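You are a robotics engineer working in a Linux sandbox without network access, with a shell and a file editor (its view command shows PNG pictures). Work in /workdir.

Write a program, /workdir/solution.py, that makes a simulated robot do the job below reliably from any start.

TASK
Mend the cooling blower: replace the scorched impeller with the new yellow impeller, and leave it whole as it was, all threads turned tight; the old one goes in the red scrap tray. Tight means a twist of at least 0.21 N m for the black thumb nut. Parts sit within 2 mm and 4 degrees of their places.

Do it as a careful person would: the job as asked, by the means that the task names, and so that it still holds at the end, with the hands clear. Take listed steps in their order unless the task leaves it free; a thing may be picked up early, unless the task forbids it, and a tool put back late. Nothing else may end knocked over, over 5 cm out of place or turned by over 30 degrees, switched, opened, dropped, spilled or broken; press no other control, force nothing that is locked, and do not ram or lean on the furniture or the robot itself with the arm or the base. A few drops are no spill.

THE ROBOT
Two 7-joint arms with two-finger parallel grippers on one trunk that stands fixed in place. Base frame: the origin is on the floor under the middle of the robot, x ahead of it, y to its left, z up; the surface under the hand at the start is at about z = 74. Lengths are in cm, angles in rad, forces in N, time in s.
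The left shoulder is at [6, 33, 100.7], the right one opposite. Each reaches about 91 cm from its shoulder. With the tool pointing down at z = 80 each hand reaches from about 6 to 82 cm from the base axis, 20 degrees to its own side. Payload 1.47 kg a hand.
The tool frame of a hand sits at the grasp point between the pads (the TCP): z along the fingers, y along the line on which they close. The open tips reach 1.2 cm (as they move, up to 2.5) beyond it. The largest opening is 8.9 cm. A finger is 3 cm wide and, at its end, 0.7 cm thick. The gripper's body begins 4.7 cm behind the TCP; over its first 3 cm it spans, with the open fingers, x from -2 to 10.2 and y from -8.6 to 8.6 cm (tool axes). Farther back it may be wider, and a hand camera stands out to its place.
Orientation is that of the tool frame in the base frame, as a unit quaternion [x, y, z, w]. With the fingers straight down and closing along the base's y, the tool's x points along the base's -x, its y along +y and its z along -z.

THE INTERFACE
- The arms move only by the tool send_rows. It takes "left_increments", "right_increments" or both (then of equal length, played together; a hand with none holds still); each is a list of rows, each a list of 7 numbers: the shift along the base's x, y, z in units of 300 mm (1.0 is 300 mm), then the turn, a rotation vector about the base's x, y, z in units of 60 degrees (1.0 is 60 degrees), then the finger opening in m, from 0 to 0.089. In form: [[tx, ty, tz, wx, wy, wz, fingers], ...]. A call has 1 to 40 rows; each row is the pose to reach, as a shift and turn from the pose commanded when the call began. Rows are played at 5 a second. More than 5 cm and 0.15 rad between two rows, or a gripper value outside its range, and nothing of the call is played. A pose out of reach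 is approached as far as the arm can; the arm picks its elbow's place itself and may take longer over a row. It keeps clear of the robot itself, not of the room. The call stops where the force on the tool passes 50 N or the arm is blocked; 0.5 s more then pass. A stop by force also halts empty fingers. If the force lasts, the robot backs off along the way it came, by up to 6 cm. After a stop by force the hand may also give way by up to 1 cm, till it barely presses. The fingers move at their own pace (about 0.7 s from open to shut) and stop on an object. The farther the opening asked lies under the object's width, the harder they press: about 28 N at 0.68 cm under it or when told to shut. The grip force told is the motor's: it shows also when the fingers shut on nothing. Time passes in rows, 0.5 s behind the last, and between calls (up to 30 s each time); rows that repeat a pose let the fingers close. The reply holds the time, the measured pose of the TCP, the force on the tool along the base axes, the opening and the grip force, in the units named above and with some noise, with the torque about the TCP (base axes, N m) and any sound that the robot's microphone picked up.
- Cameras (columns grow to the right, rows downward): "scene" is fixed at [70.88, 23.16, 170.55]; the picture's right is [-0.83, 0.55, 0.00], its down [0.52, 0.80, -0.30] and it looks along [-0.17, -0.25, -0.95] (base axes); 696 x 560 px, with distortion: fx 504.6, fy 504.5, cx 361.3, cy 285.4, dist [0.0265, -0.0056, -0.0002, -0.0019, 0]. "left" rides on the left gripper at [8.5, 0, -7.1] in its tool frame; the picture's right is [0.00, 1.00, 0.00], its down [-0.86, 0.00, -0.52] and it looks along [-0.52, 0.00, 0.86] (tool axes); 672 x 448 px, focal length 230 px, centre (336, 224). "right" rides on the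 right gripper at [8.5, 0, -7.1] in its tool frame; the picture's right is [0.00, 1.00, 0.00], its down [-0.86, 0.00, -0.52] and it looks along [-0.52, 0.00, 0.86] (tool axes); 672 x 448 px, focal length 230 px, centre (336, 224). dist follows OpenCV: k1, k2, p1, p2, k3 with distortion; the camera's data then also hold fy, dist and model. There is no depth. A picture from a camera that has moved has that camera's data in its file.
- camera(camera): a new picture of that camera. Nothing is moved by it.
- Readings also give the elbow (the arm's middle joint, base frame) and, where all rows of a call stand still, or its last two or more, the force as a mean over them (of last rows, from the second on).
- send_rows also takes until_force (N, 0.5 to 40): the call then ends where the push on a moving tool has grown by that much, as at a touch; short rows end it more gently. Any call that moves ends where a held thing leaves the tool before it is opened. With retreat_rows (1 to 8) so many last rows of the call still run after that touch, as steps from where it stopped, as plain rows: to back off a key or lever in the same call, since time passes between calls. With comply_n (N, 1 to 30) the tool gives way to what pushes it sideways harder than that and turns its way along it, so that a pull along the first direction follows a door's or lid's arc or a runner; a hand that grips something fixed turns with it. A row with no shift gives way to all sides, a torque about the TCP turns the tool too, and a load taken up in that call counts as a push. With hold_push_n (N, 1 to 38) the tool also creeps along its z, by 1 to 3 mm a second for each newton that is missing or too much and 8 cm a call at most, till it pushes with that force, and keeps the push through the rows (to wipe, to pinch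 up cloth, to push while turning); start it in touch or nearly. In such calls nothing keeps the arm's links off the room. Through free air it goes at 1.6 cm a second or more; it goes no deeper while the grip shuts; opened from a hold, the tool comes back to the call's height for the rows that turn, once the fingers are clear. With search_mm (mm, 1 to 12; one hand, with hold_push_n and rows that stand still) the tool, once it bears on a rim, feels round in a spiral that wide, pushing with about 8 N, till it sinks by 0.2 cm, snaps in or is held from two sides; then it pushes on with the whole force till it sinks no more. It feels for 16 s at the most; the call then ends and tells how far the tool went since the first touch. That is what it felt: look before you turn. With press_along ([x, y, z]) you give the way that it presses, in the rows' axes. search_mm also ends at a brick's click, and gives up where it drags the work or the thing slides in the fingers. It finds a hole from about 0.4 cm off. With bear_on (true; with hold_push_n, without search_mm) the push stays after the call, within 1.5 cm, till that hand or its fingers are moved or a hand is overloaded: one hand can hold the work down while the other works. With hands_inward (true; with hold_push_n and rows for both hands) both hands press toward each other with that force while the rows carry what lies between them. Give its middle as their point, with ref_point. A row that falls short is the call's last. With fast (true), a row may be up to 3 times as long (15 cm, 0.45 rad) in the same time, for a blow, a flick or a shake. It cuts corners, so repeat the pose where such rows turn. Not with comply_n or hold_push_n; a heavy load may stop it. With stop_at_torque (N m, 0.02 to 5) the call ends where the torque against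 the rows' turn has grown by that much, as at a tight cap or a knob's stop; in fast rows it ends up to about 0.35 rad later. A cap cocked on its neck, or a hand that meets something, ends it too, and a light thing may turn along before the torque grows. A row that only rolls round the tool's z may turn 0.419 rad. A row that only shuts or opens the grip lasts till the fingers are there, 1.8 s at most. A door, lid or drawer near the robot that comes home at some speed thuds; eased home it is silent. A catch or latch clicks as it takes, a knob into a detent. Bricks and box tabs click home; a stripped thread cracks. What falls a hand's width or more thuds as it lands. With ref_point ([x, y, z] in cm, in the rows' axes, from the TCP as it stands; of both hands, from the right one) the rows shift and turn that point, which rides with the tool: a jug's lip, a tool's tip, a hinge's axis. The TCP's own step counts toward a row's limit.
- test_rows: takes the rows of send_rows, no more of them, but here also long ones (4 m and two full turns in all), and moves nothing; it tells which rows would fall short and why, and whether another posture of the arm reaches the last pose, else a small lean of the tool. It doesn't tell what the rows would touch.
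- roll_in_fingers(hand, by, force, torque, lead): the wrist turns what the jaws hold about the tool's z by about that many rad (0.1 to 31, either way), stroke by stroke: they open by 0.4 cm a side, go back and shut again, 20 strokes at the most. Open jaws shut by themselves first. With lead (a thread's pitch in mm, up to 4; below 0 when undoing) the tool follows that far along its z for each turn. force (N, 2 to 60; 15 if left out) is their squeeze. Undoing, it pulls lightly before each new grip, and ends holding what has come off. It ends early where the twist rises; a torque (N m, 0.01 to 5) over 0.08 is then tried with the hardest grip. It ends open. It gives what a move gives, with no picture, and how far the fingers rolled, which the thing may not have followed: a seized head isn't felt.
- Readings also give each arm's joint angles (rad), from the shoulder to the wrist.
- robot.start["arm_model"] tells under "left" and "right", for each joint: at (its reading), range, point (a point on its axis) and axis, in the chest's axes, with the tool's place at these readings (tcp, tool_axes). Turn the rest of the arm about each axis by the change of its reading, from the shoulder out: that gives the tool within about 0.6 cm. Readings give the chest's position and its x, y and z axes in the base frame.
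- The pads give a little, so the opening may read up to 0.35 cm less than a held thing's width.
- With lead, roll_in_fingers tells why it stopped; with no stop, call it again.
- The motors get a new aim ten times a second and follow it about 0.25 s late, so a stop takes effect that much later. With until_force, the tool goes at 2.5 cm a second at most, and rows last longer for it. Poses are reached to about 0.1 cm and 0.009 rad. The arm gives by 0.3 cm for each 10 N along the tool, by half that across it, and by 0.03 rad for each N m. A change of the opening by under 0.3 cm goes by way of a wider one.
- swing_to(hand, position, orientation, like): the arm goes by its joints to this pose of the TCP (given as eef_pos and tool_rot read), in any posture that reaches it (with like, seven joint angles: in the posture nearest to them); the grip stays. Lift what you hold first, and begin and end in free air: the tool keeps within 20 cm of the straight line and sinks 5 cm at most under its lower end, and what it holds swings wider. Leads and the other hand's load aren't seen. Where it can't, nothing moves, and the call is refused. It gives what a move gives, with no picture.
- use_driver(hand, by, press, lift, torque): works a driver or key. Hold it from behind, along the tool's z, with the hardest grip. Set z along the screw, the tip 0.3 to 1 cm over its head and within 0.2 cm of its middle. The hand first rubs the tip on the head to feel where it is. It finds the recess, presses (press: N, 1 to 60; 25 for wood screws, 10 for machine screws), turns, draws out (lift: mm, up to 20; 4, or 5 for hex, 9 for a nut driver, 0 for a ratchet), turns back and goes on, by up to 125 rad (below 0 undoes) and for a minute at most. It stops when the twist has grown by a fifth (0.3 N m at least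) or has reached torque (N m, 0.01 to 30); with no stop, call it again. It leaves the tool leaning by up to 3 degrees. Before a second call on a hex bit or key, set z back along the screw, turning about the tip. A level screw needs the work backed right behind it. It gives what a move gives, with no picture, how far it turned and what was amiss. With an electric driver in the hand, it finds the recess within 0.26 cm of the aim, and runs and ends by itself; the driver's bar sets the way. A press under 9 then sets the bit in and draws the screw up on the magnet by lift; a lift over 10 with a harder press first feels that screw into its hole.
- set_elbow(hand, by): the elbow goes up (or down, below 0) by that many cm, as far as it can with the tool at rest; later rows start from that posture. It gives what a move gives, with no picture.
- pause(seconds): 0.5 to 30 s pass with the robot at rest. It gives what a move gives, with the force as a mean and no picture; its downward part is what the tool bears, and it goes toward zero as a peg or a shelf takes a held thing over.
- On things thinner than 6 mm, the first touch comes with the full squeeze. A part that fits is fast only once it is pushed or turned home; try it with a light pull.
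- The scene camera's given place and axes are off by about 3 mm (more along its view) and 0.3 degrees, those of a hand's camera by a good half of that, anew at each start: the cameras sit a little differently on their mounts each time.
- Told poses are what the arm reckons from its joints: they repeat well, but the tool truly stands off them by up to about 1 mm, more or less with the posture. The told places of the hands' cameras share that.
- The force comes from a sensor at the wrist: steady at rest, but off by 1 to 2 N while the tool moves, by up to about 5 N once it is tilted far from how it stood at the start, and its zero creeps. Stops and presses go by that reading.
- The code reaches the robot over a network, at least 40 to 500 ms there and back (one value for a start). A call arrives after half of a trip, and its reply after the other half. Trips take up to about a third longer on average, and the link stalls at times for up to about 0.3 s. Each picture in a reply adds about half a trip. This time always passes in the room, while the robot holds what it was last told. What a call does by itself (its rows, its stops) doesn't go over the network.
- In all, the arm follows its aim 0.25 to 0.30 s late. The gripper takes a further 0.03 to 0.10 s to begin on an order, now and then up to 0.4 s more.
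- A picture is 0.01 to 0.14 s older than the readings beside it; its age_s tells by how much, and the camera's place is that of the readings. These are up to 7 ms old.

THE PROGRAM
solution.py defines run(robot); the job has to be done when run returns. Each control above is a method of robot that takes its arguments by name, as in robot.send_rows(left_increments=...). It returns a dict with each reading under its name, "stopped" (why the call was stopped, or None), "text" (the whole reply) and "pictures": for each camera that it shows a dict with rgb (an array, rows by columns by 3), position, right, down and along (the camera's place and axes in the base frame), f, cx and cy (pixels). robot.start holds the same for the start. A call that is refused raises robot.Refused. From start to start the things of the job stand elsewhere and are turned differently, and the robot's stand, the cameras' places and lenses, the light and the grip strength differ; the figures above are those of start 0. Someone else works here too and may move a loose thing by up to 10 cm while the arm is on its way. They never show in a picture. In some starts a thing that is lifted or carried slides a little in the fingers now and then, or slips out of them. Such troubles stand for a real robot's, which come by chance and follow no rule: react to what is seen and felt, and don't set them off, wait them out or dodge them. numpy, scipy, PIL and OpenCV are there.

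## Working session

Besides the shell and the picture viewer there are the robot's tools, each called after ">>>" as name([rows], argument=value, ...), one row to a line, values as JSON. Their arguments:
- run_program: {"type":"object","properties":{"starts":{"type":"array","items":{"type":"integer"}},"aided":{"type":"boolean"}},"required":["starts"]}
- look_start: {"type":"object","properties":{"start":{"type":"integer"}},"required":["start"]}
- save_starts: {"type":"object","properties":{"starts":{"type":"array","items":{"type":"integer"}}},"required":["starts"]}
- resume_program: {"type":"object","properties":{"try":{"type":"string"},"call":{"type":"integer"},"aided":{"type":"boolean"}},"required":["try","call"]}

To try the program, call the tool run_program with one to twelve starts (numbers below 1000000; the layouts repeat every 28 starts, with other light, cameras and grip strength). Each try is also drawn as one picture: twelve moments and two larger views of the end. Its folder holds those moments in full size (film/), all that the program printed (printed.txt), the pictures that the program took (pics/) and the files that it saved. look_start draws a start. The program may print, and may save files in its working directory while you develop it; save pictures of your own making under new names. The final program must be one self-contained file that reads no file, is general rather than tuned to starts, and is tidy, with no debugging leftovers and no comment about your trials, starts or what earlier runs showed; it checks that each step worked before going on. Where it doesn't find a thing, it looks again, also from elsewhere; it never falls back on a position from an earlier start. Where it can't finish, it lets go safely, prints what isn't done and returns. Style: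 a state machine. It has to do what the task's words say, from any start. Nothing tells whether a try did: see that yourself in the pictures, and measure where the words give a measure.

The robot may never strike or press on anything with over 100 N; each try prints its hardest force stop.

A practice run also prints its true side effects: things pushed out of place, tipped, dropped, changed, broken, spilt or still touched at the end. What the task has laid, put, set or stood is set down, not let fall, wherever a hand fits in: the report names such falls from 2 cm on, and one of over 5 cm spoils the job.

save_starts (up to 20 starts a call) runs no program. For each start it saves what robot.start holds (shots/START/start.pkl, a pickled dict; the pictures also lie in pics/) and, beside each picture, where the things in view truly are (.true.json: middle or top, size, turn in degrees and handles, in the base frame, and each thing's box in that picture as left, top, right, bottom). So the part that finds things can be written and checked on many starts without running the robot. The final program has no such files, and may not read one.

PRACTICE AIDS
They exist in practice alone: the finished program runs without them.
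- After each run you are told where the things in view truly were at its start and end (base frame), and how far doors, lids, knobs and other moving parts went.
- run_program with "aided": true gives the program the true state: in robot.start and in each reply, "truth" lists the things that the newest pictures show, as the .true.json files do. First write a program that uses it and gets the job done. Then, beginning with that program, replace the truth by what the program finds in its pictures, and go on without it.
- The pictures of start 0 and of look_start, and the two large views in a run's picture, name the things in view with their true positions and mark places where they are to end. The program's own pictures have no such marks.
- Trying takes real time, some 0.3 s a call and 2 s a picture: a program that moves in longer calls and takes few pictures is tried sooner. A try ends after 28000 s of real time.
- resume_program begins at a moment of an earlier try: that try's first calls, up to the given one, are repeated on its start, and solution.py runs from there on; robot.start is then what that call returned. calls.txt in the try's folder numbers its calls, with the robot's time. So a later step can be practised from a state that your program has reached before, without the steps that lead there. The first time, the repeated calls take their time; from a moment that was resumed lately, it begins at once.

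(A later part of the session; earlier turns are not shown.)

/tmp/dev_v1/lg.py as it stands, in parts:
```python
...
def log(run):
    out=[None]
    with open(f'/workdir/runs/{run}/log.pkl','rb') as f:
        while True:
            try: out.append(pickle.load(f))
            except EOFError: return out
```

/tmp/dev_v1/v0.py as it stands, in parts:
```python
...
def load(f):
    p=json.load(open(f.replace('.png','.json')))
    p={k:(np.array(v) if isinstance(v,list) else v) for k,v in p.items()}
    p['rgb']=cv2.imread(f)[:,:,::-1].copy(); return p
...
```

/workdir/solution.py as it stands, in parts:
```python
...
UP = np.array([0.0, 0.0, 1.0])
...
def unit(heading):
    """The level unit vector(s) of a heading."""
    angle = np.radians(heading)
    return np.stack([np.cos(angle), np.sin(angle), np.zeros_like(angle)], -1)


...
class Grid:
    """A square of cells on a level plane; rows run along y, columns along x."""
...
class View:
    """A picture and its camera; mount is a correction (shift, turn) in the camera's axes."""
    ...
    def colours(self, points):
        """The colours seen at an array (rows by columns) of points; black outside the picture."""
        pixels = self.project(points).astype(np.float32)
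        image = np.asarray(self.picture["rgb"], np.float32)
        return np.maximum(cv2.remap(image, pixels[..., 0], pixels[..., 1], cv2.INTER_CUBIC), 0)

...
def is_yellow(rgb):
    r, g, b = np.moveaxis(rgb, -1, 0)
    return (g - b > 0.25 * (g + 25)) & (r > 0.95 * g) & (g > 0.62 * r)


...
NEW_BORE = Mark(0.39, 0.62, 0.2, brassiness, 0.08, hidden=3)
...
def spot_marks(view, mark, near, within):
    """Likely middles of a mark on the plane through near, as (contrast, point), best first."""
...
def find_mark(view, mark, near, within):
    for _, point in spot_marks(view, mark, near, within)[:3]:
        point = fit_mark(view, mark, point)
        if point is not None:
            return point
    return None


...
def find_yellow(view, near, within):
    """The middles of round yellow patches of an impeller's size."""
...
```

```bash
cd /workdir; head -c 29000 dev/p5_job.py
```

```text
# ------------------------------------------------------------------ the job

class State(Enum):
    FIND_BLOWER = auto()
    MEASURE_BLOWER = auto()
    NEXT_PART = auto()
    UNSCREW = auto()
    LIFT_OFF = auto()
    SET_ASIDE = auto()
    SCRAP = auto()
    PICK_UP = auto()
    FIT = auto()
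    CHECK_SEAT = auto()
    START_THREAD = auto()
    RUN_DOWN = auto()
    TIGHTEN = auto()
    INSPECT = auto()
    DONE = auto()
    GIVE_UP = auto()


class Job:
    TIGHT, TIGHT_ENOUGH = 0.29, 0.25     # N m
    STROKE = 210.0          # of an upright hand on a nut
    LEANING_STROKE = 90.0
    LEANS = (0.0, 6.0, 9.0, 12.0, 15.0, 18.0, 22.0, 26.0, 30.0, 34.0, 38.0, 42.0, 46.0, 50.0, 55.0, 60.0)
    SWERVES = np.array([0.0, 20.0, -20.0, 40.0, -40.0, 60.0, -60.0, 80.0, -80.0, 100.0, -100.0, 120.0, -120.0])
    MAX_TROUBLES = 8        # for one step

    def __init__(self, robot):
        self.robot = robot
        self.right = Arm(robot, "right", rest=[43.0, 14.0, 9.0], rest_heading=-30.0)
        self.left = Arm(robot, "left", rest=[34.0, 10.0, 9.0], rest_heading=60.0)
        self.near_nut, self.far_nut = Part("near cover nut", NUT), Part("far cover nut", NUT)
        self.cover, self.shaft_nut = Part("cover", COVER), Part("shaft nut", NUT)
        self.old = Part("scorched impeller", OLD_IMPELLER)
        self.new = Part("yellow impeller", NEW_IMPELLER, fitted=False)
        outside_in = [self.near_nut, self.far_nut, self.cover, self.shaft_nut]
        self.parts = outside_in + [self.old, self.new]
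        self.steps = [("remove", part) for part in outside_in + [self.old]]
        self.steps += [("fit", part) for part in [self.new] + outside_in[::-1]]
        self.action = self.part = self.hold = None
        self.blower = self.heading = self.bench = self.tray = None
        self.troubles = 0

    def run(self):
        """Each state is a method of its name that gives the next state."""
        retry_from = {State.RUN_DOWN: State.START_THREAD, State.TIGHTEN: State.START_THREAD}
        state = State.FIND_BLOWER
        while state not in (State.DONE, State.GIVE_UP):
            if state in (State.SET_ASIDE, State.SCRAP, State.FIT) and not self.hold:
                state = State.LIFT_OFF if self.part.fitted else State.PICK_UP
            try:
                state = getattr(self, state.name.lower())()
            except (Trouble, self.robot.Refused) as trouble:
                state = self.recover(retry_from.get(state, state), trouble)
        self.finish(state)

    def recover(self, state, trouble):
        """Note a trouble; gives the state to go on with."""
        print(f"  {state.name}: {trouble}")
        self.troubles += 3 if isinstance(trouble, Blocked) else 1
        if isinstance(trouble, Slipped):
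            self.part.foot, self.hold = at_height(self.hold.foot, self.blower[2]), None
            state = State.PICK_UP
        return state if self.troubles < self.MAX_TROUBLES else State.GIVE_UP

    def finish(self, state):
        """Put down what is held, clear the hands and tell how far the job got."""
        for step in (self.set_aside, self.let_go, self.clear_hands):
            try:
                if self.hold or step == self.clear_hands:
                    step()
            except (Trouble, self.robot.Refused) as trouble:
                self.recover(state, trouble)
        if state is State.DONE:
            print("The blower is mended.")
        else:
            left = ([(self.action, self.part)] if self.part else []) + self.steps
            print("Not done:", ", ".join(f"{action} the {part.name}" for action, part in left) or "the last check")

    def let_go(self):
        arm = self.hold.arm
        while self.hold.foot[2] > self.blower[2] and not arm.shift(-2.0 * UP, pace=0.2, guard=4.0):
            pass
        arm.release(self.part.kind.opening)
        self.hold = None

    # -------------------------------------------------------------- getting about

    def safe_height(self, hold=None):
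        """The TCP's height at which the fingers and their load pass over the blower."""
        hang = hold.kind.sag - (Pose(UP, 0.0, hold.lean).axes @ hold.offset)[2] if hold else 3.8
        bench = BENCH_ABOUT if self.blower is None else self.blower[2]
        return bench + (CLOSED_TOP if self.cover.fitted else OPEN_TOP) + hang

    def clear_hands(self):
        self.withdraw(self.left)
        self.withdraw(self.right)

    def withdraw(self, arm):
        if np.linalg.norm(arm.place - arm.rest.place) > 2.0 or abs(arm.pose.heading - arm.rest.heading) > 10.0:
            self.rise(arm)
            stretch = apart(arm.rest.place, arm.shoulder) * unit(arm.bearing(arm.place))
            arm.move(Pose(at_height(arm.shoulder + stretch, arm.rest.place[2]), arm.pose.heading))
            arm.move(arm.rest)

    def rise(self, arm):
        below = self.safe_height(self.hold) - arm.place[2]
        if below > 0.3:
            if not self.hold and arm.opening < arm.reading("grip_width") - 0.15:
                arm.release(arm.reading("grip_width") + 1.2)
            arm.shift(below * UP, pace=1.5)

    def travel(self, arm, goal):
        """Up, across and down to a pose, with the other arm out of the way."""
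        self.withdraw(self.left if arm is self.right else self.right)
        self.rise(arm)
        above = goal.at_least(self.safe_height(self.hold))
        arm.move(above)
        arm.raise_elbow()
        if above.place[2] > goal.place[2]:
            arm.move(goal, pace=2.0)

    def look_down(self, place, height, arm=None):
        """A view from a height straight over a place, or from as near there as an arm gets."""
        arm = arm or self.nearer_arm(place)
        heading = arm.bearing(place)
        for short in np.arange(0.0, 60.0, 2.0):
            for lean in (12.0, 18.0, 24.0, 30.0):
                pose = Pose(at_height(place, self.blower[2] + height) - short * unit(heading), heading, lean)
                pose = replace(pose, place=pose.place - pose.axes @ Arm.CAMERA).at_least(self.safe_height(self.hold))
                if arm.reaches(pose):
                    if not self.hold:
                        arm.opening = Arm.OPEN if arm.place[2] > self.safe_height() - 0.5 else arm.opening
                    self.travel(arm, pose)
                    return arm.look()
        raise Trouble("no hand gets a view of that place")

    def nearer_arm(self, place):
        right, left = apart(place, self.right.shoulder), apart(place, self.left.shoulder)
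        return self.right if right < max(left + 2.0, 78.0) else self.left

    def survey(self):
        """Look over the whole bench and note the bare mat, the tray and the new impeller."""
        views = [self.look_down(self.blower + turned(offset, self.heading), 42.0, self.right)
                 for offset in ((8.0, 2.0), (-14.0, 8.0))]
        views.append(View(self.robot.camera(camera="scene")["pictures"]["scene"]))
        self.bench = Bench(views, self.blower, self.heading)
        trays = [find_tray(views[k], self.blower + TRAY_RIM * UP, 35.0) for k in (1, 0, 2)]
        self.tray = next((tray for tray in trays if tray is not None), self.tray)
        if not self.new.fitted:
            places = self.yellow_places(views, self.blower, 40.0)
            self.new.foot = places[0] if places else self.new.foot
        return views

    def yellow_places(self, views, near, within):
        """Where yellow impellers stand on the mat; the leaflet's drawings have no mat round them."""
        places = []
        for view in views:
            for middle in find_yellow(view, at_height(near, self.blower[2] + 1.2), within):
                foot = at_height(middle, self.blower[2])
                around = view.colours((foot + 5.5 * unit(np.arange(0.0, 360.0, 10.0)))[None])
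                if is_green(around).mean() > 0.3 and self.bench.grid.read(self.bench.top, foot):
                    places.append(foot)
        return places

    def furnish(self, part, kept=()):
        """Bring the bench's obstacles up to date for handling a part."""
        others = [(other.outline(other.foot, other.heading), other.kind.height)
                  for other in self.parts if other is not part and other.foot is not None]
        leaving = None if part.foot is None else part.outline(part.foot, part.heading)
        self.bench.furnish(self.tray, others + list(kept), leaving)

    # -------------------------------------------------------------- planning

    def stroke(self, hold):
        return self.LEANING_STROKE if hold.lean else self.STROKE

    def seat_heading(self, part, hold, end=0):
        """The hand's heading at a part's seat; for a nut, at one end (-1 or 1) of a stroke."""
        if part.kind is COVER:
            return self.heading - hold.twist
        return self.right.bearing(part.seat) + (end * self.stroke(hold) / 2 if part.kind is NUT else 0.0)

    def gets_to(self, hold, pose):
        """Whether an arm can bring its hand down to a pose while the other one rests."""
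        other = self.left if hold.arm is self.right else self.right
        return (hold.arm.reaches(pose) and hold.arm.reaches(pose.at_least(self.safe_height(hold)))
                and apart(pose.place, other.rest.place) > 22.0)

    def can_fit(self, part, hold):
        return hold.arm is self.right and all(
            self.gets_to(hold, hold.pose(part.seat, self.seat_heading(part, hold, end))) for end in (-1, 1))

    def fitting_hold(self, part):
        """The most upright hold with which the right hand works on a part at its seat."""
        for hold in (Hold.of(self.right, part.kind, lean) for lean in self.LEANS):
            if self.can_fit(part, hold):
                return hold
        raise Trouble(f"the {part.name} is out of reach")

    def clear_poses(self, hold, foot, headings, margin):
        """Those poses for a part at a place that keep the hand clear of other things."""
        for pose in (hold.pose(foot, heading) for heading in headings):
            if self.gets_to(hold, pose) and self.bench.clearance(pose, hold.kind.opening) > margin:
                yield pose

    def grips(self, kind, arm, leans, foot, heading, margin):
        """The (hold, pose) pairs with which an arm can take a part that stands at a place."""
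        headings = [heading + 90.0, heading - 90.0] if kind is COVER else []
        headings += list(arm.bearing(foot) + self.SWERVES)
        for hold in (Hold.of(arm, kind, lean) for lean in leans):
            for pose in self.clear_poses(hold, foot, headings, margin):
                yield replace(hold, twist=heading - pose.heading), pose

    def choose_grip(self, part):
        """The hold and pose for taking a loose part: if possible, a hold that will do for fitting it."""
        self.furnish(part)
        for margin in (0.3, -0.5, -3.5):
            grips = [grip for arm in (self.right, self.left)
                     for grip in self.grips(part.kind, arm, self.LEANS, part.foot, part.heading, margin)]
            if grips:
                return min(grips, key=lambda grip: grip[0].lean + 25.0 * (not self.can_fit(part, grip[0])))
        raise Trouble(f"no hand gets at the {part.name}")

    def choose_spot(self, part, hold):
        """A bare place (foot, heading, pose) to stand a part on, from which it can be fitted."""
        kept = []
        if part.kind is NUT and self.action == "remove" and self.cover.fitted:
            foot, heading, _ = self.choose_spot(self.cover, self.fitting_hold(self.cover))
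            kept = [(self.cover.outline(foot, heading), COVER.height)]
        self.furnish(part, kept)
        bench, kind, right = self.bench, part.kind, self.right
        lean = max(self.fitting_hold(part).lean, 15.0 * (part is self.new))
        reach = right.upper_arm + right.forearm + right.wrist_aside + lean / 2
        open_mat = (bench.room > min(kind.radius, 5.0)) & (apart(bench.grid.points, right.shoulder) < reach)
        feet = bench.grid.points[::2, ::2][open_mat[::2, ::2]]
        way = apart(feet, part.seat) + np.maximum(12.0 - bench.grid.read(bench.from_edge, feet), 0)
        least, ample = (2.0, 3.2) if kind is NUT else (0.7, 2.0)
        options = []
        for turn in np.arange(-180.0, 180.0, 15.0) if kind is COVER else [0.0]:
            room = bench.grid.read(bench.room, part.outline(feet[:, None], self.heading + turn)).min(1)
            cost = way + 8.0 * np.maximum(ample - room, 0) + abs(turn) / 10.0
            options += [(cost[k], k, self.heading + turn) for k in np.flatnonzero(room > least)]
        for _, k, heading in sorted(options):
            headings = [heading - hold.twist] if kind is COVER else hold.arm.bearing(feet[k]) + self.SWERVES
            pose = next(self.clear_poses(hold, feet[k], headings, 1.0), None)
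            later = self.grips(kind, right, [lean], feet[k] + 0.6 * unit(right.bearing(feet[k])), heading, 1.0)
            if pose and any(self.can_fit(part, grip) for grip, _ in later):
                return feet[k], heading, pose
        raise Trouble(f"there is no room for the {part.name}")

    # -------------------------------------------------------------- finding the blower

    def find_blower(self):
        """Find the blower roughly, then look at it from close by."""
        ahead = at_height(self.right.shoulder / 2 + self.left.shoulder / 2 + 55.0 * unit(0.0), BENCH_ABOUT)
        tops = (COVER_NUT_SEAT + NUT_HEIGHT) * UP
        self.right.raise_elbow(tolerance=2.0)
        self.clear_hands()
        self.blower = ahead
        found = find_blower(View(self.robot.camera(camera="scene")["pictures"]["scene"]), ahead + tops, 35.0)
        guess = found[0] if found else ahead + min(self.troubles, 1) * 14.0 * unit(90.0 * self.troubles)
        found = find_blower(self.look_down(guess, 40.0, self.right), at_height(guess, ahead[2]) + tops, 25.0)
        if not found:
            raise Trouble("the blower is not in view")
        self.blower, self.heading = found[0] - tops, found[1]
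        return State.MEASURE_BLOWER

    def measure_blower(self):
        """Place the studs exactly, and true the hand's camera on them."""
        arm, top = self.right, (COVER_NUT_SEAT + NUT_HEIGHT) * UP
        rings = sorted((self.blower + top + end * STUD_OFFSET * unit(self.heading) for end in (-1, 1)),
                       key=lambda ring: apart(ring, arm.shoulder))
        sightings = []
        for k, swerve, height in ((0, -100.0, 9.0), (0, -10.0, 5.0), (0, 100.0, 5.0), (None, 65.0, 9.0)):
            place = (self.blower + top if k is None else rings[k]) + height * UP
            self.travel(arm, Pose(place, arm.bearing(place) + swerve))
            view = arm.look()
            for index, ring in enumerate(rings):
                point = find_mark(view, BRASS_RING, ring, 2.0)
                if point is not None:
                    sightings.append((index, view.picture, view.project(point)))
        if min(sum(index == k for index, _, _ in sightings) for k in (0, 1)) < 2 or len(sightings) < 6:
            raise Trouble("the cover nuts are not seen clearly")

        def misses(guess):
            pixels = [View(picture, guess[6:]).project(guess[3 * index:3 * index + 3]) - pixel
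                      for index, picture, pixel in sightings]
            return np.r_[np.ravel(pixels) / 0.3, guess[6:9] / 0.2, guess[9:] / 0.004, (guess[2] - guess[5]) / 0.02]

        fit = least_squares(misses, np.r_[rings[0], rings[1], arm.mount], loss="soft_l1", x_scale="jac")
        near, far, arm.mount = fit.x[:3], fit.x[3:6], fit.x[6:]
        if abs(apart(near, far) - 2 * STUD_OFFSET) > 0.15:
            raise Trouble("the cover nuts are not as far apart as the studs")

        arm.opening = 1.5
        self.travel(arm, Pose(near + (tip_length(1.5) + 0.8) * UP, arm.bearing(near)))
        if not arm.shift(-1.6 * UP, pace=0.08, guard=3.0):
            raise Trouble("the cover nut is not felt where it was seen")
        error = arm.place[2] - tip_length(1.5) - near[2]
        arm.shift(0.8 * UP)
        arm.mount[:3] += error * View(sightings[0][1]).axes @ UP
        self.blower = at_height((near + far) / 2, near[2] + error) - top
        self.heading += wrap(2 * (heading_of(far - near) - self.heading)) / 2
        for part, place, height in ((self.near_nut, near, COVER_NUT_SEAT), (self.far_nut, far, COVER_NUT_SEAT),
                                    (self.cover, self.blower, COVER_SEAT), (self.shaft_nut, self.blower, SHAFT_NUT_SEAT),
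                                    (self.old, self.blower, IMPELLER_SEAT), (self.new, self.blower, IMPELLER_SEAT)):
            part.seat = at_height(place, self.blower[2] + height)
        dbg("measure", near, far, arm.mount, error, self.blower, self.heading, fit.fun)
        return State.NEXT_PART

    def next_part(self):
        self.troubles = 0
        if not self.steps:
            self.action = self.part = None
            return State.INSPECT
        self.action, self.part = self.steps.pop(0)
        print(f"{self.action} the {self.part.name}")
        if self.action == "fit":
            return State.PICK_UP
        return State.UNSCREW if self.part.kind is NUT else State.LIFT_OFF

    # -------------------------------------------------------------- taking hold and letting go

    def height_on_stud(self, part):
        """How high over its seat the right hand's camera sees a part on its stud, or None."""
        view, top = self.right.look(), part.seat + part.kind.height * UP
        for rise in (0.0, 0.5, 1.0):
            mark = find_mark(view, part.kind.mark, top + rise * UP, 0.6)
            if mark is not None:
                ray = mark - view.position
                point = view.position + ray * ((top - view.position)[:2] @ ray[:2]) / (ray[:2] @ ray[:2])
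                dbg("on stud", part.name, point - top)
                return point[2] - top[2] if apart(point, top) < 0.2 else None
        return None

    def close_on(self, part, hold, foot):
        """From just over a part, bring the fingers down round it and shut them."""
        arm = hold.arm
        arm.align(at_height(foot, hold.foot[2]), hold.offset, 0.05)
        if arm.shift((foot[2] - hold.foot[2]) * UP, pace=0.3, guard=4.0) and hold.foot[2] > foot[2] + 0.3:
            arm.shift(UP)
            raise Trouble(f"the fingers met something over the {part.name}")
        if abs(arm.grip(0.0) - part.kind.width) > 0.35:
            arm.release(part.kind.opening)
            raise Trouble(f"the fingers missed the {part.name}")

    def grip_on_stud(self, part, end=0):
        """Take hold of a part that is on its stud; None if it is not there."""
        arm, hold = self.right, self.fitting_hold(part)
        arm.release(part.kind.opening)
        self.travel(arm, hold.pose(part.seat + 2.8 * UP, self.seat_heading(part, hold, end)))
        rise = self.height_on_stud(part)
        if rise is None and self.troubles:
            part.fitted, part.foot = False, at_height(part.seat, self.blower[2])
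            return None
        self.close_on(part, hold, part.seat + (rise if rise and rise > 0.15 else 0.0) * UP)
        return hold

    def take(self, hold, seen=None):
        """Lift the gripped part off whatever it stands on."""
        part, arm = self.part, hold.arm
        height = hold.foot[2]
        lift = max(part.seat[2] + part.kind.entry - height, 0.0) + 0.5 if apart(hold.foot, part.seat) < 1.0 else 1.0
        if arm.shift(lift * UP, pace=0.3, guard=15.0):
            arm.shift((height - hold.foot[2]) * UP, pace=0.2, guard=5.0)
            arm.release(part.kind.opening)
            raise Trouble(f"the {part.name} sticks")
        self.hold, arm.held_width = replace(hold, seen=seen), part.kind.width
        part.fitted, part.foot = False, None

    def see_load(self):
        """The held part's mark and how far it has slid from its place, or None and infinity."""
        hold = self.hold
        view = hold.arm.look()
        expected = hold.foot + hold.kind.height * UP if hold.seen is None else view.position + hold.seen @ view.axes
        mark = find_mark(view, hold.kind.mark, expected, 1.0)
        dbg("load", self.part.name, None if mark is None else (mark - expected) @ hold.arm.axes)
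        return mark, np.inf if mark is None else apart(mark, expected)

    def set_down(self, foot):
        """Lower the held part till it stands at the height of a place, and let go."""
        part, hold, arm = self.part, self.hold, self.hold.arm
        touched = arm.shift((foot[2] + 1.0 - hold.foot[2]) * UP, pace=0.25, guard=6.0)
        touched = touched or arm.shift(-1.8 * UP, pace=0.15, guard=3.0)
        short = hold.foot[2] - foot[2]
        if not touched or short > 2.4 or (short > 0.6 and self.see_load()[1] < 0.3):
            self.rise(arm)
            self.survey()
            raise Trouble(f"the {part.name} found no footing")
        part.foot, self.hold = at_height(hold.foot, foot[2]), None
        arm.release(part.kind.opening)
        self.rise(arm)

    # -------------------------------------------------------------- nuts

    def turn_nut(self, hold, angle, rise=0.0, per_row=None, rest=0, **options):
        """Turn the hand about the nut's stud; True if a stop ended the turn."""
        arm = hold.arm
        if hold.lean:
            options["ref_point"] = (arm.axes @ hold.offset).tolist()
        rows = arm.turn_rows(angle, rise, per_row or (8.0 if hold.lean else 23.5))
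        return arm.play(rows + rows[-1:] * rest, **options)

    def regrip(self, hold, end, rise, squeeze):
        """Let go of the nut, swing back to an end of the stroke and take it again, rise over its seat."""
        arm, nut = hold.arm, self.part
        arm.release(NUT.opening)
        self.turn_nut(hold, self.seat_heading(nut, hold, end) - arm.pose.heading)
        arm.raise_elbow(tolerance=8.0)
        arm.align(nut.seat + rise * UP, hold.offset, 0.1)
        if abs(arm.grip(max(NUT.width - squeeze, 0.0)) - NUT.width) > 0.3:
            arm.release(NUT.opening)
            raise Trouble(f"the fingers missed the {nut.name}")

    def is_threaded(self, arm):
        """Try the held nut with a light pull."""
        height = arm.place[2]
        arm.shift(0.6 * UP, pace=0.08, guard=4.0)
        return arm.place[2] < height + 0.15

    def unscrew(self):
        nut, arm = self.part, self.right
        self.survey()
        self.choose_spot(nut, self.fitting_hold(nut))
        hold = self.grip_on_stud(nut, -1)
        if not hold:
            return State.PICK_UP
        stroke = self.stroke(hold)
        lead = PITCH * stroke / 360.0
        self.turn_nut(hold, 15.0, per_row=3.0)
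        self.turn_nut(hold, stroke - 15.0, lead)
        for rise in np.arange(hold.foot[2] - nut.seat[2], 2.0 * THREAD_TOP, lead):
            self.regrip(hold, -1, min(rise, THREAD_TOP), 0.6)
            self.turn_nut(hold, stroke, lead)
            if rise + lead > 0.75 * THREAD_TOP and not self.is_threaded(arm):
                self.take(hold)
                return State.SET_ASIDE
        raise Trouble(f"the {nut.name} does not come off")

    def start_thread(self):
        """Turn the nut under a light push until a pull shows that its thread has taken."""
        nut, arm = self.part, self.right
        hold, self.hold, arm.held_width, nut.fitted = self.hold, None, None, True
        if not hold or hold.lean != self.fitting_hold(nut).lean:
            hold = self.grip_on_stud(nut, 1)
            if not hold:
                return State.PICK_UP
            if hold.foot[2] < nut.seat[2] + THREAD_TOP / 2:
                return State.RUN_DOWN
        stroke = self.stroke(hold)
        for _ in range(int(540.0 / stroke) + 1):
            self.turn_nut(hold, -stroke, per_row=8.0, hold_push_n=3.0, press_along=[0.0, 0.0, -1.0])
            dbg("started", hold.foot - nut.seat)
            if self.is_threaded(arm):
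                return State.RUN_DOWN
            arm.shift(-1.0 * UP, pace=0.08, guard=3.0)
            if hold.foot[2] - nut.seat[2] > NUT.engaged:
                break
            self.regrip(hold, 1, hold.foot[2] - nut.seat[2], 0.6)
        arm.grip(0.0)
        self.take(hold)
        return self.recover(State.SET_ASIDE, Trouble(f"the thread of the {nut.name} does not take"))

    def run_down(self):
        """Spin the nut with a light grip till it meets its seat."""
        hold = self.fitting_hold(self.part)
        stroke = self.stroke(hold)
        lead = PITCH * stroke / 360.0
        for rise in np.arange(min(hold.foot[2] - self.part.seat[2], THREAD_TOP), -0.4, -lead):
            self.regrip(hold, 1, max(rise, 0.0), 0.35)
            if self.turn_nut(hold, -stroke, -lead * (rise > 0), stop_at_torque=0.12) and rise < 0.3:
                dbg("met seat", rise)
                break
        return State.TIGHTEN

    def tighten(self):
        """Turn the nut in small steps with the hardest grip, reading the twist after each."""
        nut, arm, hold = self.part, self.right, self.fitting_hold(self.part)
        twists = [0.0, 0.0]
        for _ in range(4):
            self.regrip(hold, 1, 0.0, NUT.width)
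            for _ in range(24):
                self.turn_nut(hold, -3.0, rest=2)
                about_stud = arm.reading("torque") - np.cross(arm.axes @ hold.offset / 100.0, arm.reading("contact_force"))
                twists = sorted(twists + [about_stud[2]])
                if twists[-2] > self.TIGHT:
                    break
            if twists[-2] > self.TIGHT_ENOUGH:
                break
        else:
            raise Trouble(f"the {nut.name} does not get tight")
        arm.release(NUT.opening)
        arm.shift(2.8 * UP)
        rise = self.height_on_stud(nut)
        if rise is not None and rise > 0.25:
            return self.recover(State.UNSCREW, Trouble(f"the {nut.name} has jammed above its seat"))
        print(f"  tight at {twists[-2]:.2f} N m")
        return State.NEXT_PART

    # -------------------------------------------------------------- taking apart

    def lift_off(self):
        part = self.part
        self.survey()
        if part is not self.old:
            self.choose_spot(part, self.fitting_hold(part))
        elif self.tray is None:
            raise Trouble("the scrap tray is not in view")
        hold = self.grip_on_stud(part)
        if not hold:
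            return State.PICK_UP
        self.take(hold)
        return State.SCRAP if part is self.old else State.SET_ASIDE

    def set_aside(self):
        foot, self.part.heading, pose = self.choose_spot(self.part, self.hold)
        self.travel(self.hold.arm, pose.raised(5.0))
        self.set_down(foot)
        return State.PICK_UP if self.action == "fit" else State.NEXT_PART

    def scrap(self):
        hold, arm = self.hold, self.hold.arm
        foot = at_height(self.tray.mean(0), self.blower[2] + TRAY_FLOOR)
        self.furnish(self.old)
        pose = next(self.clear_poses(hold, foot, arm.bearing(foot) + self.SWERVES, 0.3), None)
        if not pose:
            self.set_aside()
            return self.recover(State.PICK_UP, Trouble("the hand does not get into the scrap tray"))
        self.travel(arm, pose.raised(TRAY_RIM + 2.0))
        if tray_has_moved(arm.look(), self.tray):
            self.survey()
            if apart(self.tray.mean(0), foot) > 1.0:
                raise Trouble("the scrap tray has been moved")
            dbg("tray false alarm")
            self.travel(arm, pose.raised(TRAY_RIM + 2.0))
        self.set_down(foot)
        return State.NEXT_PART if self.is_scrapped() else self.recover(State.PICK_UP, Trouble("the tray is empty"))

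    def is_scrapped(self):
        return any(tray_is_filled(view, self.tray) for view in self.survey()[:2])

    # -------------------------------------------------------------- putting together

    def sight(self, part, view, near, within):
        """Where a view shows a loose part, as (foot, heading), or None."""
        top = near + part.kind.height * UP
        if part.kind is COVER:
            found = find_cover(view, near + COVER_THICKNESS * UP, within)
            return found and (at_height(found[0], near[2]), found[1])
        if part is self.new:
            places = self.yellow_places([view], near, within)
        else:
            taken = [view.slide(at_height(other.seat if other.fitted else other.foot, 0) + (
                (other.seat if other.fitted else other.foot)[2] + other.kind.height) * UP, top[2])
                for other in self.parts if other is not part and (other.fitted or other.foot is not None)]
            places = [point for _, point in spot_marks(view, part.kind.mark, top, within)[:12]
                      if all(apart(point, other) > 1.5 for other in taken)
                      and fit_mark(view, part.kind.mark, point) is not None]
        return (at_height(min(places, key=lambda place: apart(place, near)), near[2]), 0.0) if places else None

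    def locate(self, part):
        """Find a loose part from straight above; gives that view and t
```

```bash
cd /workdir; tail -c +29001 dev/p5_job.py; cat dev/debug.py dev/build.sh dev/sub.py dev/brief.sh dev/lg.py dev/pic.py dev/v0.py
```

```text
he part's mark in it."""
        for attempt in range(4):
            if part.foot is not None:
                view = self.look_down(part.foot, 23.0)
                found = self.sight(part, view, part.foot, 14.0)
                if found:
                    moved = apart(found[0], part.foot)
                    part.foot, part.heading = found
                    mark = find_mark(view, part.kind.mark, part.foot + part.kind.height * UP, 1.2)
                    if moved < 4.0 and mark is not None:
                        return view, mark
                    if moved >= 4.0:
                        continue
            near = self.blower if part.foot is None else part.foot
            found = next(filter(None, (self.sight(part, view, near, 35.0) for view in self.survey())), None)
            if found:
                part.foot, part.heading = found
        raise Trouble(f"the {part.name} is not to be seen")

    def pick_up(self):
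        part, kind = self.part, self.part.kind
        if part is self.new and self.troubles:
            self.survey()
        sightings = [self.locate(part)]
        part.foot = at_height(sightings[0][1], part.foot[2])
        hold, pose = self.choose_grip(part)
        arm = hold.arm
        arm.opening = kind.opening
        self.travel(arm, pose.raised(4.0))
        view = arm.look()
        mark = find_mark(view, kind.mark, part.foot + kind.height * UP, 1.2)
        if mark is None:
            raise Trouble(f"the {part.name} is no longer where it was seen")
        top, miss = cross_sights(sightings + [(view, mark)])
        dbg("pick", arm.side, hold.lean, pose.heading, self.can_fit(part, hold), top, miss, mark, part.heading)
        if miss > 0.25:
            raise Trouble(f"the {part.name} has moved")
        on_bench = abs(top[2] - kind.height - self.blower[2]) < 0.25 or arm is self.left
        part.foot = view.slide(mark, self.blower[2] + kind.height if on_bench else top[2]) - kind.height * UP
        self.close_on(part, hold, part.foot)
        view = arm.look()
        mark = find_mark(view, kind.mark, part.foot + kind.height * UP, 0.8)
        if mark is None:
            arm.release(kind.opening)
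            raise Trouble(f"the {part.name} is not seen between the fingers")
        dbg("held", (mark - kind.height * UP - arm.place) @ arm.axes - hold.offset)
        self.take(replace(hold, offset=(mark - kind.height * UP - arm.place) @ arm.axes,
                          twist=part.heading - arm.pose.heading), view.axes @ (mark - view.position))
        if self.action == "fit" and self.can_fit(part, hold):
            return State.FIT
        return State.SCRAP if part is self.old else State.SET_ASIDE

    def fit(self):
        """Bring the held part over its stud and lower it on."""
        part, kind, hold, arm = self.part, self.part.kind, self.hold, self.hold.arm
        self.travel(arm, hold.pose(part.seat, self.seat_heading(part, hold, 1)).at_least(self.safe_height(hold)))
        mark, slid = self.see_load()
        if slid > 0.08:
            return self.recover(State.SET_ASIDE, Trouble(f"the {part.name} has slid in the fingers"))
        self.hold = hold = replace(hold, offset=(at_height(mark, hold.foot[2]) - arm.place) @ arm.axes)
        over = part.seat + (kind.entry + 0.4) * UP
        if not arm.shift(over - hold.foot, pace=0.25, guard=4.0):
            arm.align(over, hold.offset)
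            arm.shift(-1.2 * UP, pace=0.08, guard=3.0)
        dbg("entry", hold.foot - part.seat)
        if max(kind.engaged, kind.entry - 0.5) < hold.foot[2] - part.seat[2] < kind.entry + 0.25:
            arm.play([arm.row()] * 3, hold_push_n=5.0, search_mm=3.0, press_along=[0.0, 0.0, -1.0])
            dbg("searched", hold.foot - part.seat)
        if kind is not NUT and hold.foot[2] - part.seat[2] < kind.entry - 0.3:
            arm.shift((part.seat[2] - 0.4 - hold.foot[2]) * UP, pace=0.15, guard=6.0)
        dbg("seated", hold.foot - part.seat)
        if hold.foot[2] - part.seat[2] > kind.engaged or apart(hold.foot, part.seat) > 0.35:
            self.take(hold)
            return self.recover(State.SET_ASIDE, Trouble(f"the {part.name} does not go on"))
        if kind is NUT:
            return State.START_THREAD
        self.hold, part.fitted = None, True
        arm.release(kind.opening)
        return State.CHECK_SEAT

    def check_seat(self):
        self.right.shift(2.8 * UP)
        rise = self.height_on_stud(self.part)
        if rise is None or rise > 0.2:
            return self.recover(State.LIFT_OFF, Trouble(f"the {self.part.name} does not sit home"))
        return State.NEXT_PART

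    def inspect(self):
        """See that the scorched impeller still lies in the tray."""
        if self.is_scrapped():
            return State.DONE
        self.action, self.part = "remove", self.old
        return self.recover(State.PICK_UP, Trouble("the tray is empty"))


def run(robot):
    Job(robot).run()


# ---- development logging
np.set_printoptions(precision=3, suppress=True, linewidth=220)
def dbg(*a): print("   #", *[np.round(x,3) if isinstance(x,(float,np.floating)) else x for x in a])
class Logged:
    def __init__(s, r): s.r=r; s.start=r.start; s.Refused=r.Refused; s.n=0; s.seen={}
    def __getattr__(s, name):
        def call(**k):
            s.n+=1
            l=getattr(s.r,name)(**k)
            import pickle
            with open('log.pkl','ab') as f: pickle.dump((name,k,{a:(b if a!='pictures' else {c:{u:v for u,v in p.items() if u!='rgb'} for c,p in b.items()}) for a,b in l.items()}),f)
            if name=='camera':
                print(f"   {s.n} camera {k['camera']}")
                now={(t['name'],tuple(t['centre']),t['yaw'],t['tilt']) for t in l.get('truth',[]) if 'centre' in t and any(x in t['name'] for x in ('thumb','impel','cover','tray','leaflet'))}
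                for t in sorted(now):
                    if t not in s.seen: print("      truth",*t); s.seen[t]=1
                return l
            d='left' if 'left_increments' in k or k.get('hand')=='left' else 'right'
            A=Rotation.from_quat(l[d+'_tool_rot']).as_matrix()
            o={a:(np.round(b,1).tolist() if isinstance(b,list) else b) for a,b in k.items() if 'increments' not in a and a not in('ref_point','press_along')}
            extra=[x for x in l['text'].split('\n') if not x.startswith(('left','right','chest','time_s','stopped','hardest press','stops so far'))]
            print(f"   {s.n} {d[0]} {name if name!='send_rows' else len(k[d+'_increments'])} t={l['time_s']:.0f} p={l[d+'_eef_pos']} h={heading_of(A[:,1])+90:.1f} F={l[d+'_contact_force']} T={l[d+'_torque']} w={l[d+'_grip_width']} g={l[d+'_gripper_force']} j3={l[d+'_joint angles'][2]:.1f} {o or ''} {('STOP '+l['stopped'][:150]) if l['stopped'] else ''} {('EXTRA '+str(extra)) if extra else ''}")
            return l
        return call
def run(robot):
    Job(Logged(robot)).run()
    print(" "*4200)
#!/bin/bash
# build.sh [debug [extra files]] : without debug, dbg(...) lines are stripped
cd /workdir
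if [ "$1" = debug ]; then shift; cat dev/p[1-5]_*.py dev/debug.py "$@" > solution.py
else cat dev/p[1-5]_*.py | grep -v '^\s*dbg(' > solution.py; fi
python3 -m py_compile solution.py && wc -l solution.py
def sub(f,a,b):
    f={'H':'p1_head','V':'p2_vision','A':'p3_arm','B':'p4_bench','J':'p5_job','D':'debug'}.get(f,f)
    f=f if '/' in f else '/workdir/dev/'+f+'.py'
    s=open(f).read(); assert s.count(a)==1,(f,a,s.count(a)); open(f,'w').write(s.replace(a,b))
#!/bin/bash
# brief.sh RUNPREFIX : troubles and extras of each try (at most 25 lines each)
for d in /workdir/runs/$1*; do echo "== $(basename $d)"; grep -E '^  [A-Z_]+:|EXTRA|^Not done|^The |Traceback|Error|^(remove|fit) ' $d/printed.txt | grep -v "EXTRA \['hardest" | sed -E 's/^   ([0-9]+) .*(t=[0-9]+).*EXTRA/  \1 \2/' | cut -c1-150 | uniq -c | sed -E 's/^ +1 //' | awk '/^(remove|fit) /{step=$0;next}/^The blower is/{print;next}{if(step!=""){print " ["step"]";step=""};print}' | head -${2:-25}; done
import pickle,numpy as np
np.set_printoptions(precision=3,suppress=True,linewidth=200)
def log(run):
    out=[None]
    with open(f'/workdir/runs/{run}/log.pkl','rb') as f:
        while True:
            try: out.append(pickle.load(f))
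            except EOFError: return out
import sys,glob,re
# pic.py run call... -> picture files of these camera calls
sys.path.insert(0,'/workdir/dev')
def pics(run):
    calls=[int(m.group(1)) for m in (re.match(r'   (\d+) camera',l) for l in open(f'/workdir/runs/{run}/printed.txt')) if m]
    files=sorted((f for f in glob.glob(f'/workdir/runs/{run}/pics/*.png') if '/000_' not in f),key=lambda f:int(f.split('/')[-1].split('_')[0]))
    return dict(zip(calls,files))
if __name__=='__main__':
    P=pics(sys.argv[1]); print(*[P[min(P,key=lambda c:abs(c-int(a)-.1))] for a in sys.argv[2:]])
import json,cv2,numpy as np
def load(f):
    p=json.load(open(f.replace('.png','.json')))
    p={k:(np.array(v) if isinstance(v,list) else v) for k,v in p.items()}
    p['rgb']=cv2.imread(f)[:,:,::-1].copy(); return p
def project(p,P):
    d=P-p['position']; z=d@p['along']; x=d@p['right']/z; y=d@p['down']/z
    if 'dist' in p:
        k1,k2,p1,p2,k3=p['dist']; r=x*x+y*y; g=1+k1*r+k2*r*r+k3*r**3
        x,y=x*g+2*p1*x*y+p2*(r+2*x*x),y*g+p1*(r+2*y*y)+2*p2*x*y
    return np.stack([p['f']*x+p['cx'],p.get('fy',p['f'])*y+p['cy']],-1)
def rect(p,c,half,z,res,grid=0):
    n=int(half/res); s=np.arange(-n,n+1)*res
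    X,Y=np.meshgrid(c[0]+s,c[1]-s); uv=project(p,np.stack([X,Y,X*0+z],-1)).astype(np.float32)
    im=cv2.remap(p['rgb'],uv[...,0],uv[...,1],cv2.INTER_CUBIC)[:,:,::-1].copy()
    if grid:
        o=im.copy()
        for g in np.arange(-int(half/grid),int(half/grid)+1):
            k=int(round(n+g*grid/res)); col=(0,0,255) if g%5==0 else (255,0,255)
            cv2.line(o,(k,0),(k,2*n),col,1); cv2.line(o,(0,k),(2*n,k),col,1)
        im=cv2.addWeighted(im,0.65,o,0.35,0)
    return im
```

```bash
cd /workdir; cat > /tmp/t1.py <<'E'
import sys; sys.path.insert(0,'/workdir/dev'); sys.path.insert(0,'/workdir')
from solution import *
from v0 import load
import glob
import subprocess
p=load('runs/010_start7/pics/317_right.png'); v=View(p)
print(v.position)
near=np.array([75.8,-13.8,75.2])
g=Grid(near,8,0.1)
rgb=v.colours(g.points)
m=is_yellow(rgb)
out=np.hstack([rgb,np.dstack([m*255]*3)]).astype(np.uint8)
cv2.imwrite('/tmp/a.png',cv2.resize(out[:,:,::-1],None,fx=4,fy=4,interpolation=cv2.INTER_NEAREST))
print(find_yellow(v,near,14))
print(spot_marks(v,NEW_BORE,near+2*UP,1.5), find_mark(v,NEW_BORE,near+2*UP,1.5))
for r in (0,0.2,0.62,1.5,2.5,3.2,4.5):
    print(r, np.round(v.colours((near+(2*UP if r<1 else 0)+r*unit(np.arange(0,360,60.)))[None])[0]).astype(int).tolist())
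E
python3 /tmp/t1.py; grep -n "PICK_UP\|camera\|truth" runs/010_start7/printed.txt | tail -60 | cut -c1-150 | head -40
```

```text
[ 75.79 -13.66  97.17]
[]
[(1.4624704122543335, array([ 75.76, -13.84,  77.2 ]))] [ 75.741 -13.871  77.2  ]
0 [[39, 37, 28], [39, 37, 28], [39, 37, 28], [39, 37, 28], [39, 37, 28], [39, 37, 28]]
0.2 [[32, 28, 6], [30, 23, 0], [34, 28, 9], [40, 38, 29], [42, 38, 29], [39, 37, 23]]
0.62 [[255, 254, 187], [255, 253, 180], [255, 246, 173], [255, 255, 182], [256, 256, 191], [255, 255, 190]]
1.5 [[224, 205, 162], [211, 193, 157], [183, 164, 130], [200, 178, 139], [196, 174, 132], [226, 207, 158]]
2.5 [[221, 201, 163], [164, 148, 124], [150, 134, 101], [176, 155, 110], [189, 169, 132], [195, 176, 136]]
3.2 [[166, 127, 51], [183, 162, 105], [161, 140, 82], [133, 107, 45], [175, 148, 88], [190, 157, 91]]
4.5 [[111, 149, 135], [134, 161, 153], [100, 130, 120], [72, 106, 93], [77, 109, 97], [91, 130, 115]]
468:   436 camera right
470:   438 camera right
471:   439 camera scene
473:   441 camera right
475:   443 camera right
477:   445 camera right
478:   446 camera scene
480:   448 camera right
482:   450 camera right
484:   452 camera right
485:   453 camera scene
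487:   455 camera right
489:   457 camera right
491:   459 camera right
492:   460 camera scene
494:   462 camera right
496:   464 camera right
498:   466 camera right
499:   467 camera scene
500:  PICK_UP: the yellow impeller is not to be seen
502:   469 camera right
504:   471 camera right
505:   472 camera scene
507:   474 camera right
509:   476 camera right
511:   478 camera right
512:   479 camera scene
514:   481 camera right
516:   483 camera right
518:   485 camera right
519:   486 camera scene
521:   488 camera right
523:   490 camera right
525:   492 camera right
526:   493 camera scene
528:   495 camera right
530:   497 camera right
532:   499 camera right
533:   500 camera scene
534:  PICK_UP: the yellow impeller is not to be seen
```

View /tmp/a.png

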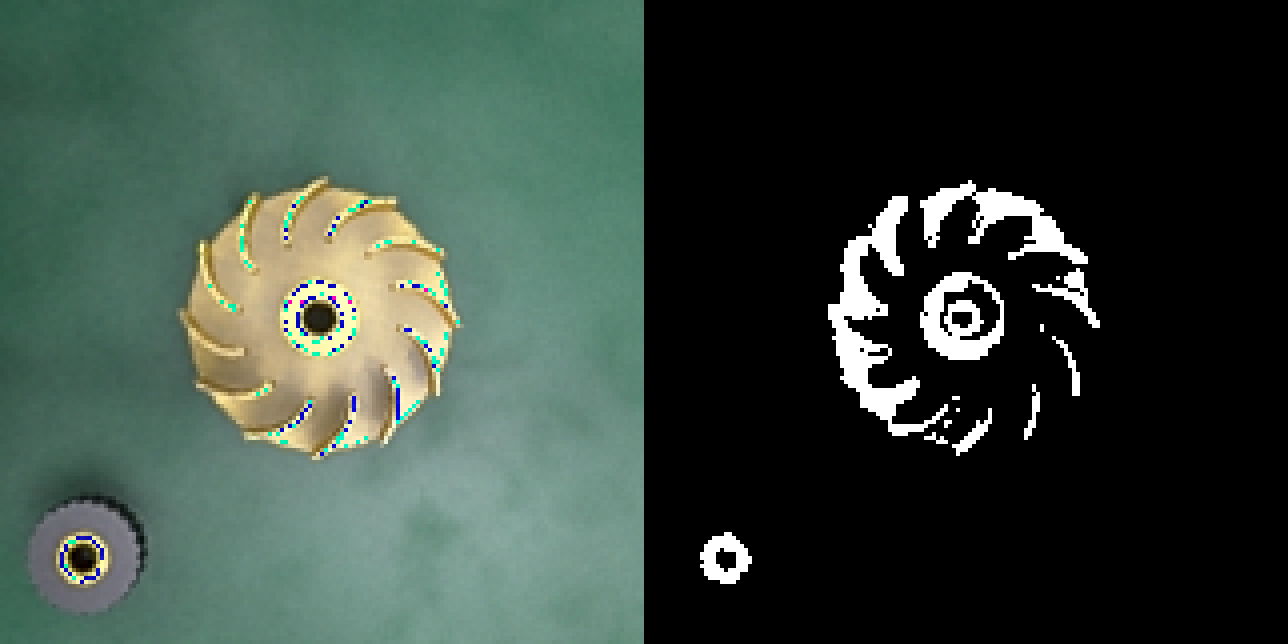

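```bash
cd /workdir; cat > /tmp/t2.py <<'E'
import sys; sys.path.insert(0,'/workdir/dev')
from lg import *
import glob,os
for d in sorted(glob.glob('runs/010_*')):
    run=os.path.basename(d)
    if not os.path.isdir(d): continue
    L=log(run); seq=[]; out=[]
    for e in L[1:]:
        n,a,r=e
        rows=a.get('right_increments')
        if n=='send_rows' and rows and len(rows)==3 and abs(rows[0][5]*60+3)<0.01:
            seq.append(r['right_torque'][2]); g=r['right_gripper_force']
        elif seq:
            out.append((seq,g)); seq=[]
    print(run)
    for s,g in out[:5]: print('   ',g,len(s),' '.join('%d'%round(100*x) for x in s))
E
python3 /tmp/t2.py; python3 - <<'E'
import json,glob
for s in range(28):
    t=json.load(open(glob.glob(f'/workdir/shots/{s}/pics/*scene*.true.json')[0]))
    t=t if isinstance(t,list) else t.get('things',t)
    if s==0: print([ (x['name'],x.get('size')) for x in t])
    o={x['name']:x for x in t}
    f=lambda k:next(((v.get('centre') or v.get('top'),v.get('yaw')) for n,v in o.items() if k in n),None)
    print(s,'cover',f('cover')[0][:2],'leaf',f('leaflet'),'yel',f('yellow')[0][:2] if f('yellow') else None)
E
```

```text
010_start1
    28.1 6 8 11 16 19 30 32
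    27.5 24 10 13 17 22 13 25 26 20 18 14 7 8 12 21 23 20 10 14 8 10 12 21 32 18
    28.6 24 1 1 6 3 3 7 9 10 15 9 2 9 16 15 22 25 14 16 10 10 17 10 16 27
    27.8 24 11 20 21 19 22 12 3 19 14 26 15 17 11 18 5 12 18 19 31 26 23 8 6 9
010_start10
010_start12
    27.7 24 6 6 6 9 12 20 21 27 23 23 24 15 13 15 18 22 17 33 26 17 14 7 11 33
    28.0 24 3 5 8 8 11 22 26 21 23 23 12 14 8 14 20 21 23 21 23 20 10 8 21 32
    27.9 24 11 13 10 16 19 19 15 19 20 24 17 23 23 13 13 11 26 30 28 17 13 9 17 22
010_start15
    26.6 15 16 23 22 25 31 27 15 23 17 8 25 18 17 25 31
    27.0 24 12 15 21 19 18 28 22 23 20 12 17 23 29 23 18 17 21 11 27 21 28 32 17 28
    26.6 22 18 16 19 24 25 23 22 20 20 12 16 23 24 35 20 20 25 22 14 19 17 34
010_start2
    28.1 19 6 6 10 8 8 21 14 11 19 26 28 15 16 16 17 23 31 26 32
    27.8 24 9 10 19 18 19 12 15 17 21 24 21 26 19 20 18 13 23 27 27 32 24 16 21 9
    28.3 21 8 5 7 8 10 16 9 15 20 15 16 23 30 22 18 21 10 2 27 15 36
010_start21
    28.2 24 12 18 16 14 18 20 22 17 29 21 16 19 10 11 8 17 27 15 13 13 16 13 15 33
    28.1 24 6 7 5 13 10 10 20 18 17 18 11 5 18 15 24 22 13 17 3 5 8 12 21 18
    28.0 24 19 17 18 14 13 8 1 12 16 17 13 8 12 11 17 17 26 18 13 11 6 5 15 17
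    27.5 24 15 27 23 11 20 8 9 10 5 24 24 19 16 6 10 13 17 15 17 15 8 14 11 11
    27.8 24 13 20 20 16 17 20 8 8 10 12 10 19 16 14 12 5 9 22 18 21 22 19 14 15
010_start22
010_start25
    21.1 24 10 11 15 18 16 14 13 6 8 10 12 16 13 12 8 4 13 15 13 17 17 15 4 3
    21.3 24 13 10 16 18 18 19 13 11 0 8 8 11 21 15 16 14 6 9 13 18 18 13 12 6
    20.5 24 9 9 12 19 19 23 12 11 11 9 6 16 11 21 14 7 5 9 14 18 26 12 16 11
    20.9 24 13 12 9 11 21 19 15 16 13 7 10 8 10 20 21 11 0 11 17 16 17 18 13 6
    20.9 24 16 11 5 8 11 12 17 14 15 14 9 5 10 10 18 17 20 14 12 8 24 20 10 17
010_start26
    28.1 24 8 8 12 17 19 14 5 11 23 21 16 28 20 14 11 13 21 23 27 24 23 18 13 7
    27.7 24 16 23 19 19 26 27 20 19 10 8 14 20 19 25 23 13 14 9 15 31 28 27 18 27
    28.3 14 1 5 6 8 12 8 15 14 17 15 21 26 31 31
010_start4
010_start7
010_start8
    27.5 24 12 13 15 22 20 8 19 8 2 3 8 6 9 16 13 16 17 3 10 10 12 16 19 12
    27.8 24 19 14 14 13 13 17 17 24 14 14 6 -2 9 17 21 17 15 11 11 5 8 14 15 12
    28.2 24 24 16 17 13 4 2 24 21 19 14 18 11 8 3 18 20 15 17 5 17 7 17 14 24
    28.0 24 17 20 18 16 8 9 9 20 20 14 15 10 7 1 5 13 16 16 13 8 13 8 20 15
    28.3 24 15 19 19 10 15 4 8 16 23 21 19 14 14 10 -9 17 20 25 25 17 18 18 16 15
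[('yellow impeller', [6.8, 6.8, 3.2]), ('blower cover', [16.0, 10.5, 3.0]), ('black thumb nut', [2.8, 2.8, 1.5]), ('black thumb nut', [2.8, 2.8, 1.5]), ('black thumb nut', [2.8, 2.8, 1.5]), ('scorched impeller', [6.8, 6.8, 3.2]), ('scrap tray', [10.4, 13.4]), ('red scrap tray', [11.0, 14.0, 3.6]), ('leaflet', [42.0, 19.3, 26.5])]
0 cover [61.5, -3.1] leaf ([64.5, -29.5, 87.3], -173.0) yel [76.4, 5.2]
1 cover [61.5, -3.1] leaf ([65.6, -24.9, 87.3], 179.0) yel [75.1, 5.2]
2 cover [66.5, -13.1] leaf ([63.2, -39.6, 87.3], -168.0) yel [79.1, -10.9]
3 cover [61.5, -3.0] leaf ([63.2, -33.8, 87.3], -170.0) yel [74.0, -6.3]
4 cover [56.5, -3.1] leaf ([63.7, -30.5, 87.3], 178.0) yel [74.8, -1.9]
5 cover [61.5, -13.1] leaf ([60.1, -41.7, 87.3], -176.0) yel [58.4, -1.0]
6 cover [61.5, -3.0] leaf ([65.0, -27.8, 87.3], 177.0) yel [77.6, -2.5]
7 cover [56.5, -8.0] leaf ([50.7, -36.8, 87.3], -171.0) yel [75.8, -13.8]
8 cover [61.5, -8.0] leaf ([55.4, -30.9, 87.3], 177.0) yel [78.5, -13.5]
9 cover [61.5, -3.1] leaf ([65.1, -26.1, 87.3], -179.0) yel [77.5, -3.5]
10 cover [61.5, -3.1] leaf ([57.8, -25.4, 87.3], -173.0) yel [82.2, 7.2]
11 cover [56.5, -13.0] leaf ([58.4, -46.5, 87.3], 180.0) yel [51.8, -0.6]
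12 cover [61.5, -3.0] leaf ([63.6, -35.4, 87.3], -176.0) yel [77.3, -4.7]
13 cover [66.5, -8.1] leaf ([63.3, -25.7, 87.3], 180.0) yel [62.2, 4.0]
14 cover [56.5, -8.1] leaf ([54.6, -39.5, 87.3], -180.0) yel [79.8, -2.4]
15 cover [61.5, -8.1] leaf ([55.2, -35.5, 87.3], 180.0) yel [73.2, 3.9]
16 cover [61.5, -8.1] leaf ([60.4, -33.7, 87.3], 170.0) yel [76.6, -7.6]
17 cover [56.5, -3.1] leaf ([55.6, -31.1, 87.3], 177.0) yel [70.1, 3.4]
18 cover [61.5, -8.1] leaf ([63.6, -35.0, 87.3], -167.0) yel [77.0, -0.7]
19 cover [61.5, -3.1] leaf ([56.1, -28.7, 87.3], 177.0) yel [74.2, 2.9]
20 cover [61.5, -8.1] leaf ([55.1, -36.3, 87.3], 176.0) yel [70.2, 1.9]
21 cover [66.5, -13.1] leaf ([71.6, -41.4, 87.3], -162.0) yel [73.9, -0.6]
22 cover [61.5, -3.1] leaf ([56.4, -34.7, 87.3], -179.0) yel [83.4, -8.2]
23 cover [56.5, -8.1] leaf ([54.5, -30.8, 87.3], 177.0) yel [68.8, -9.9]
24 cover [56.5, -13.1] leaf ([60.1, -33.6, 87.3], -171.0) yel [78.1, -2.5]
25 cover [61.5, -8.0] leaf ([63.5, -33.1, 87.3], -175.0) yel [83.9, -0.3]
26 cover [61.5, -13.1] leaf ([58.5, -38.4, 87.3], -169.0) yel [80.2, -16.9]
27 cover [66.5, -3.1] leaf ([65.5, -30.0, 87.3], 174.0) yel [63.1, 9.1]
```

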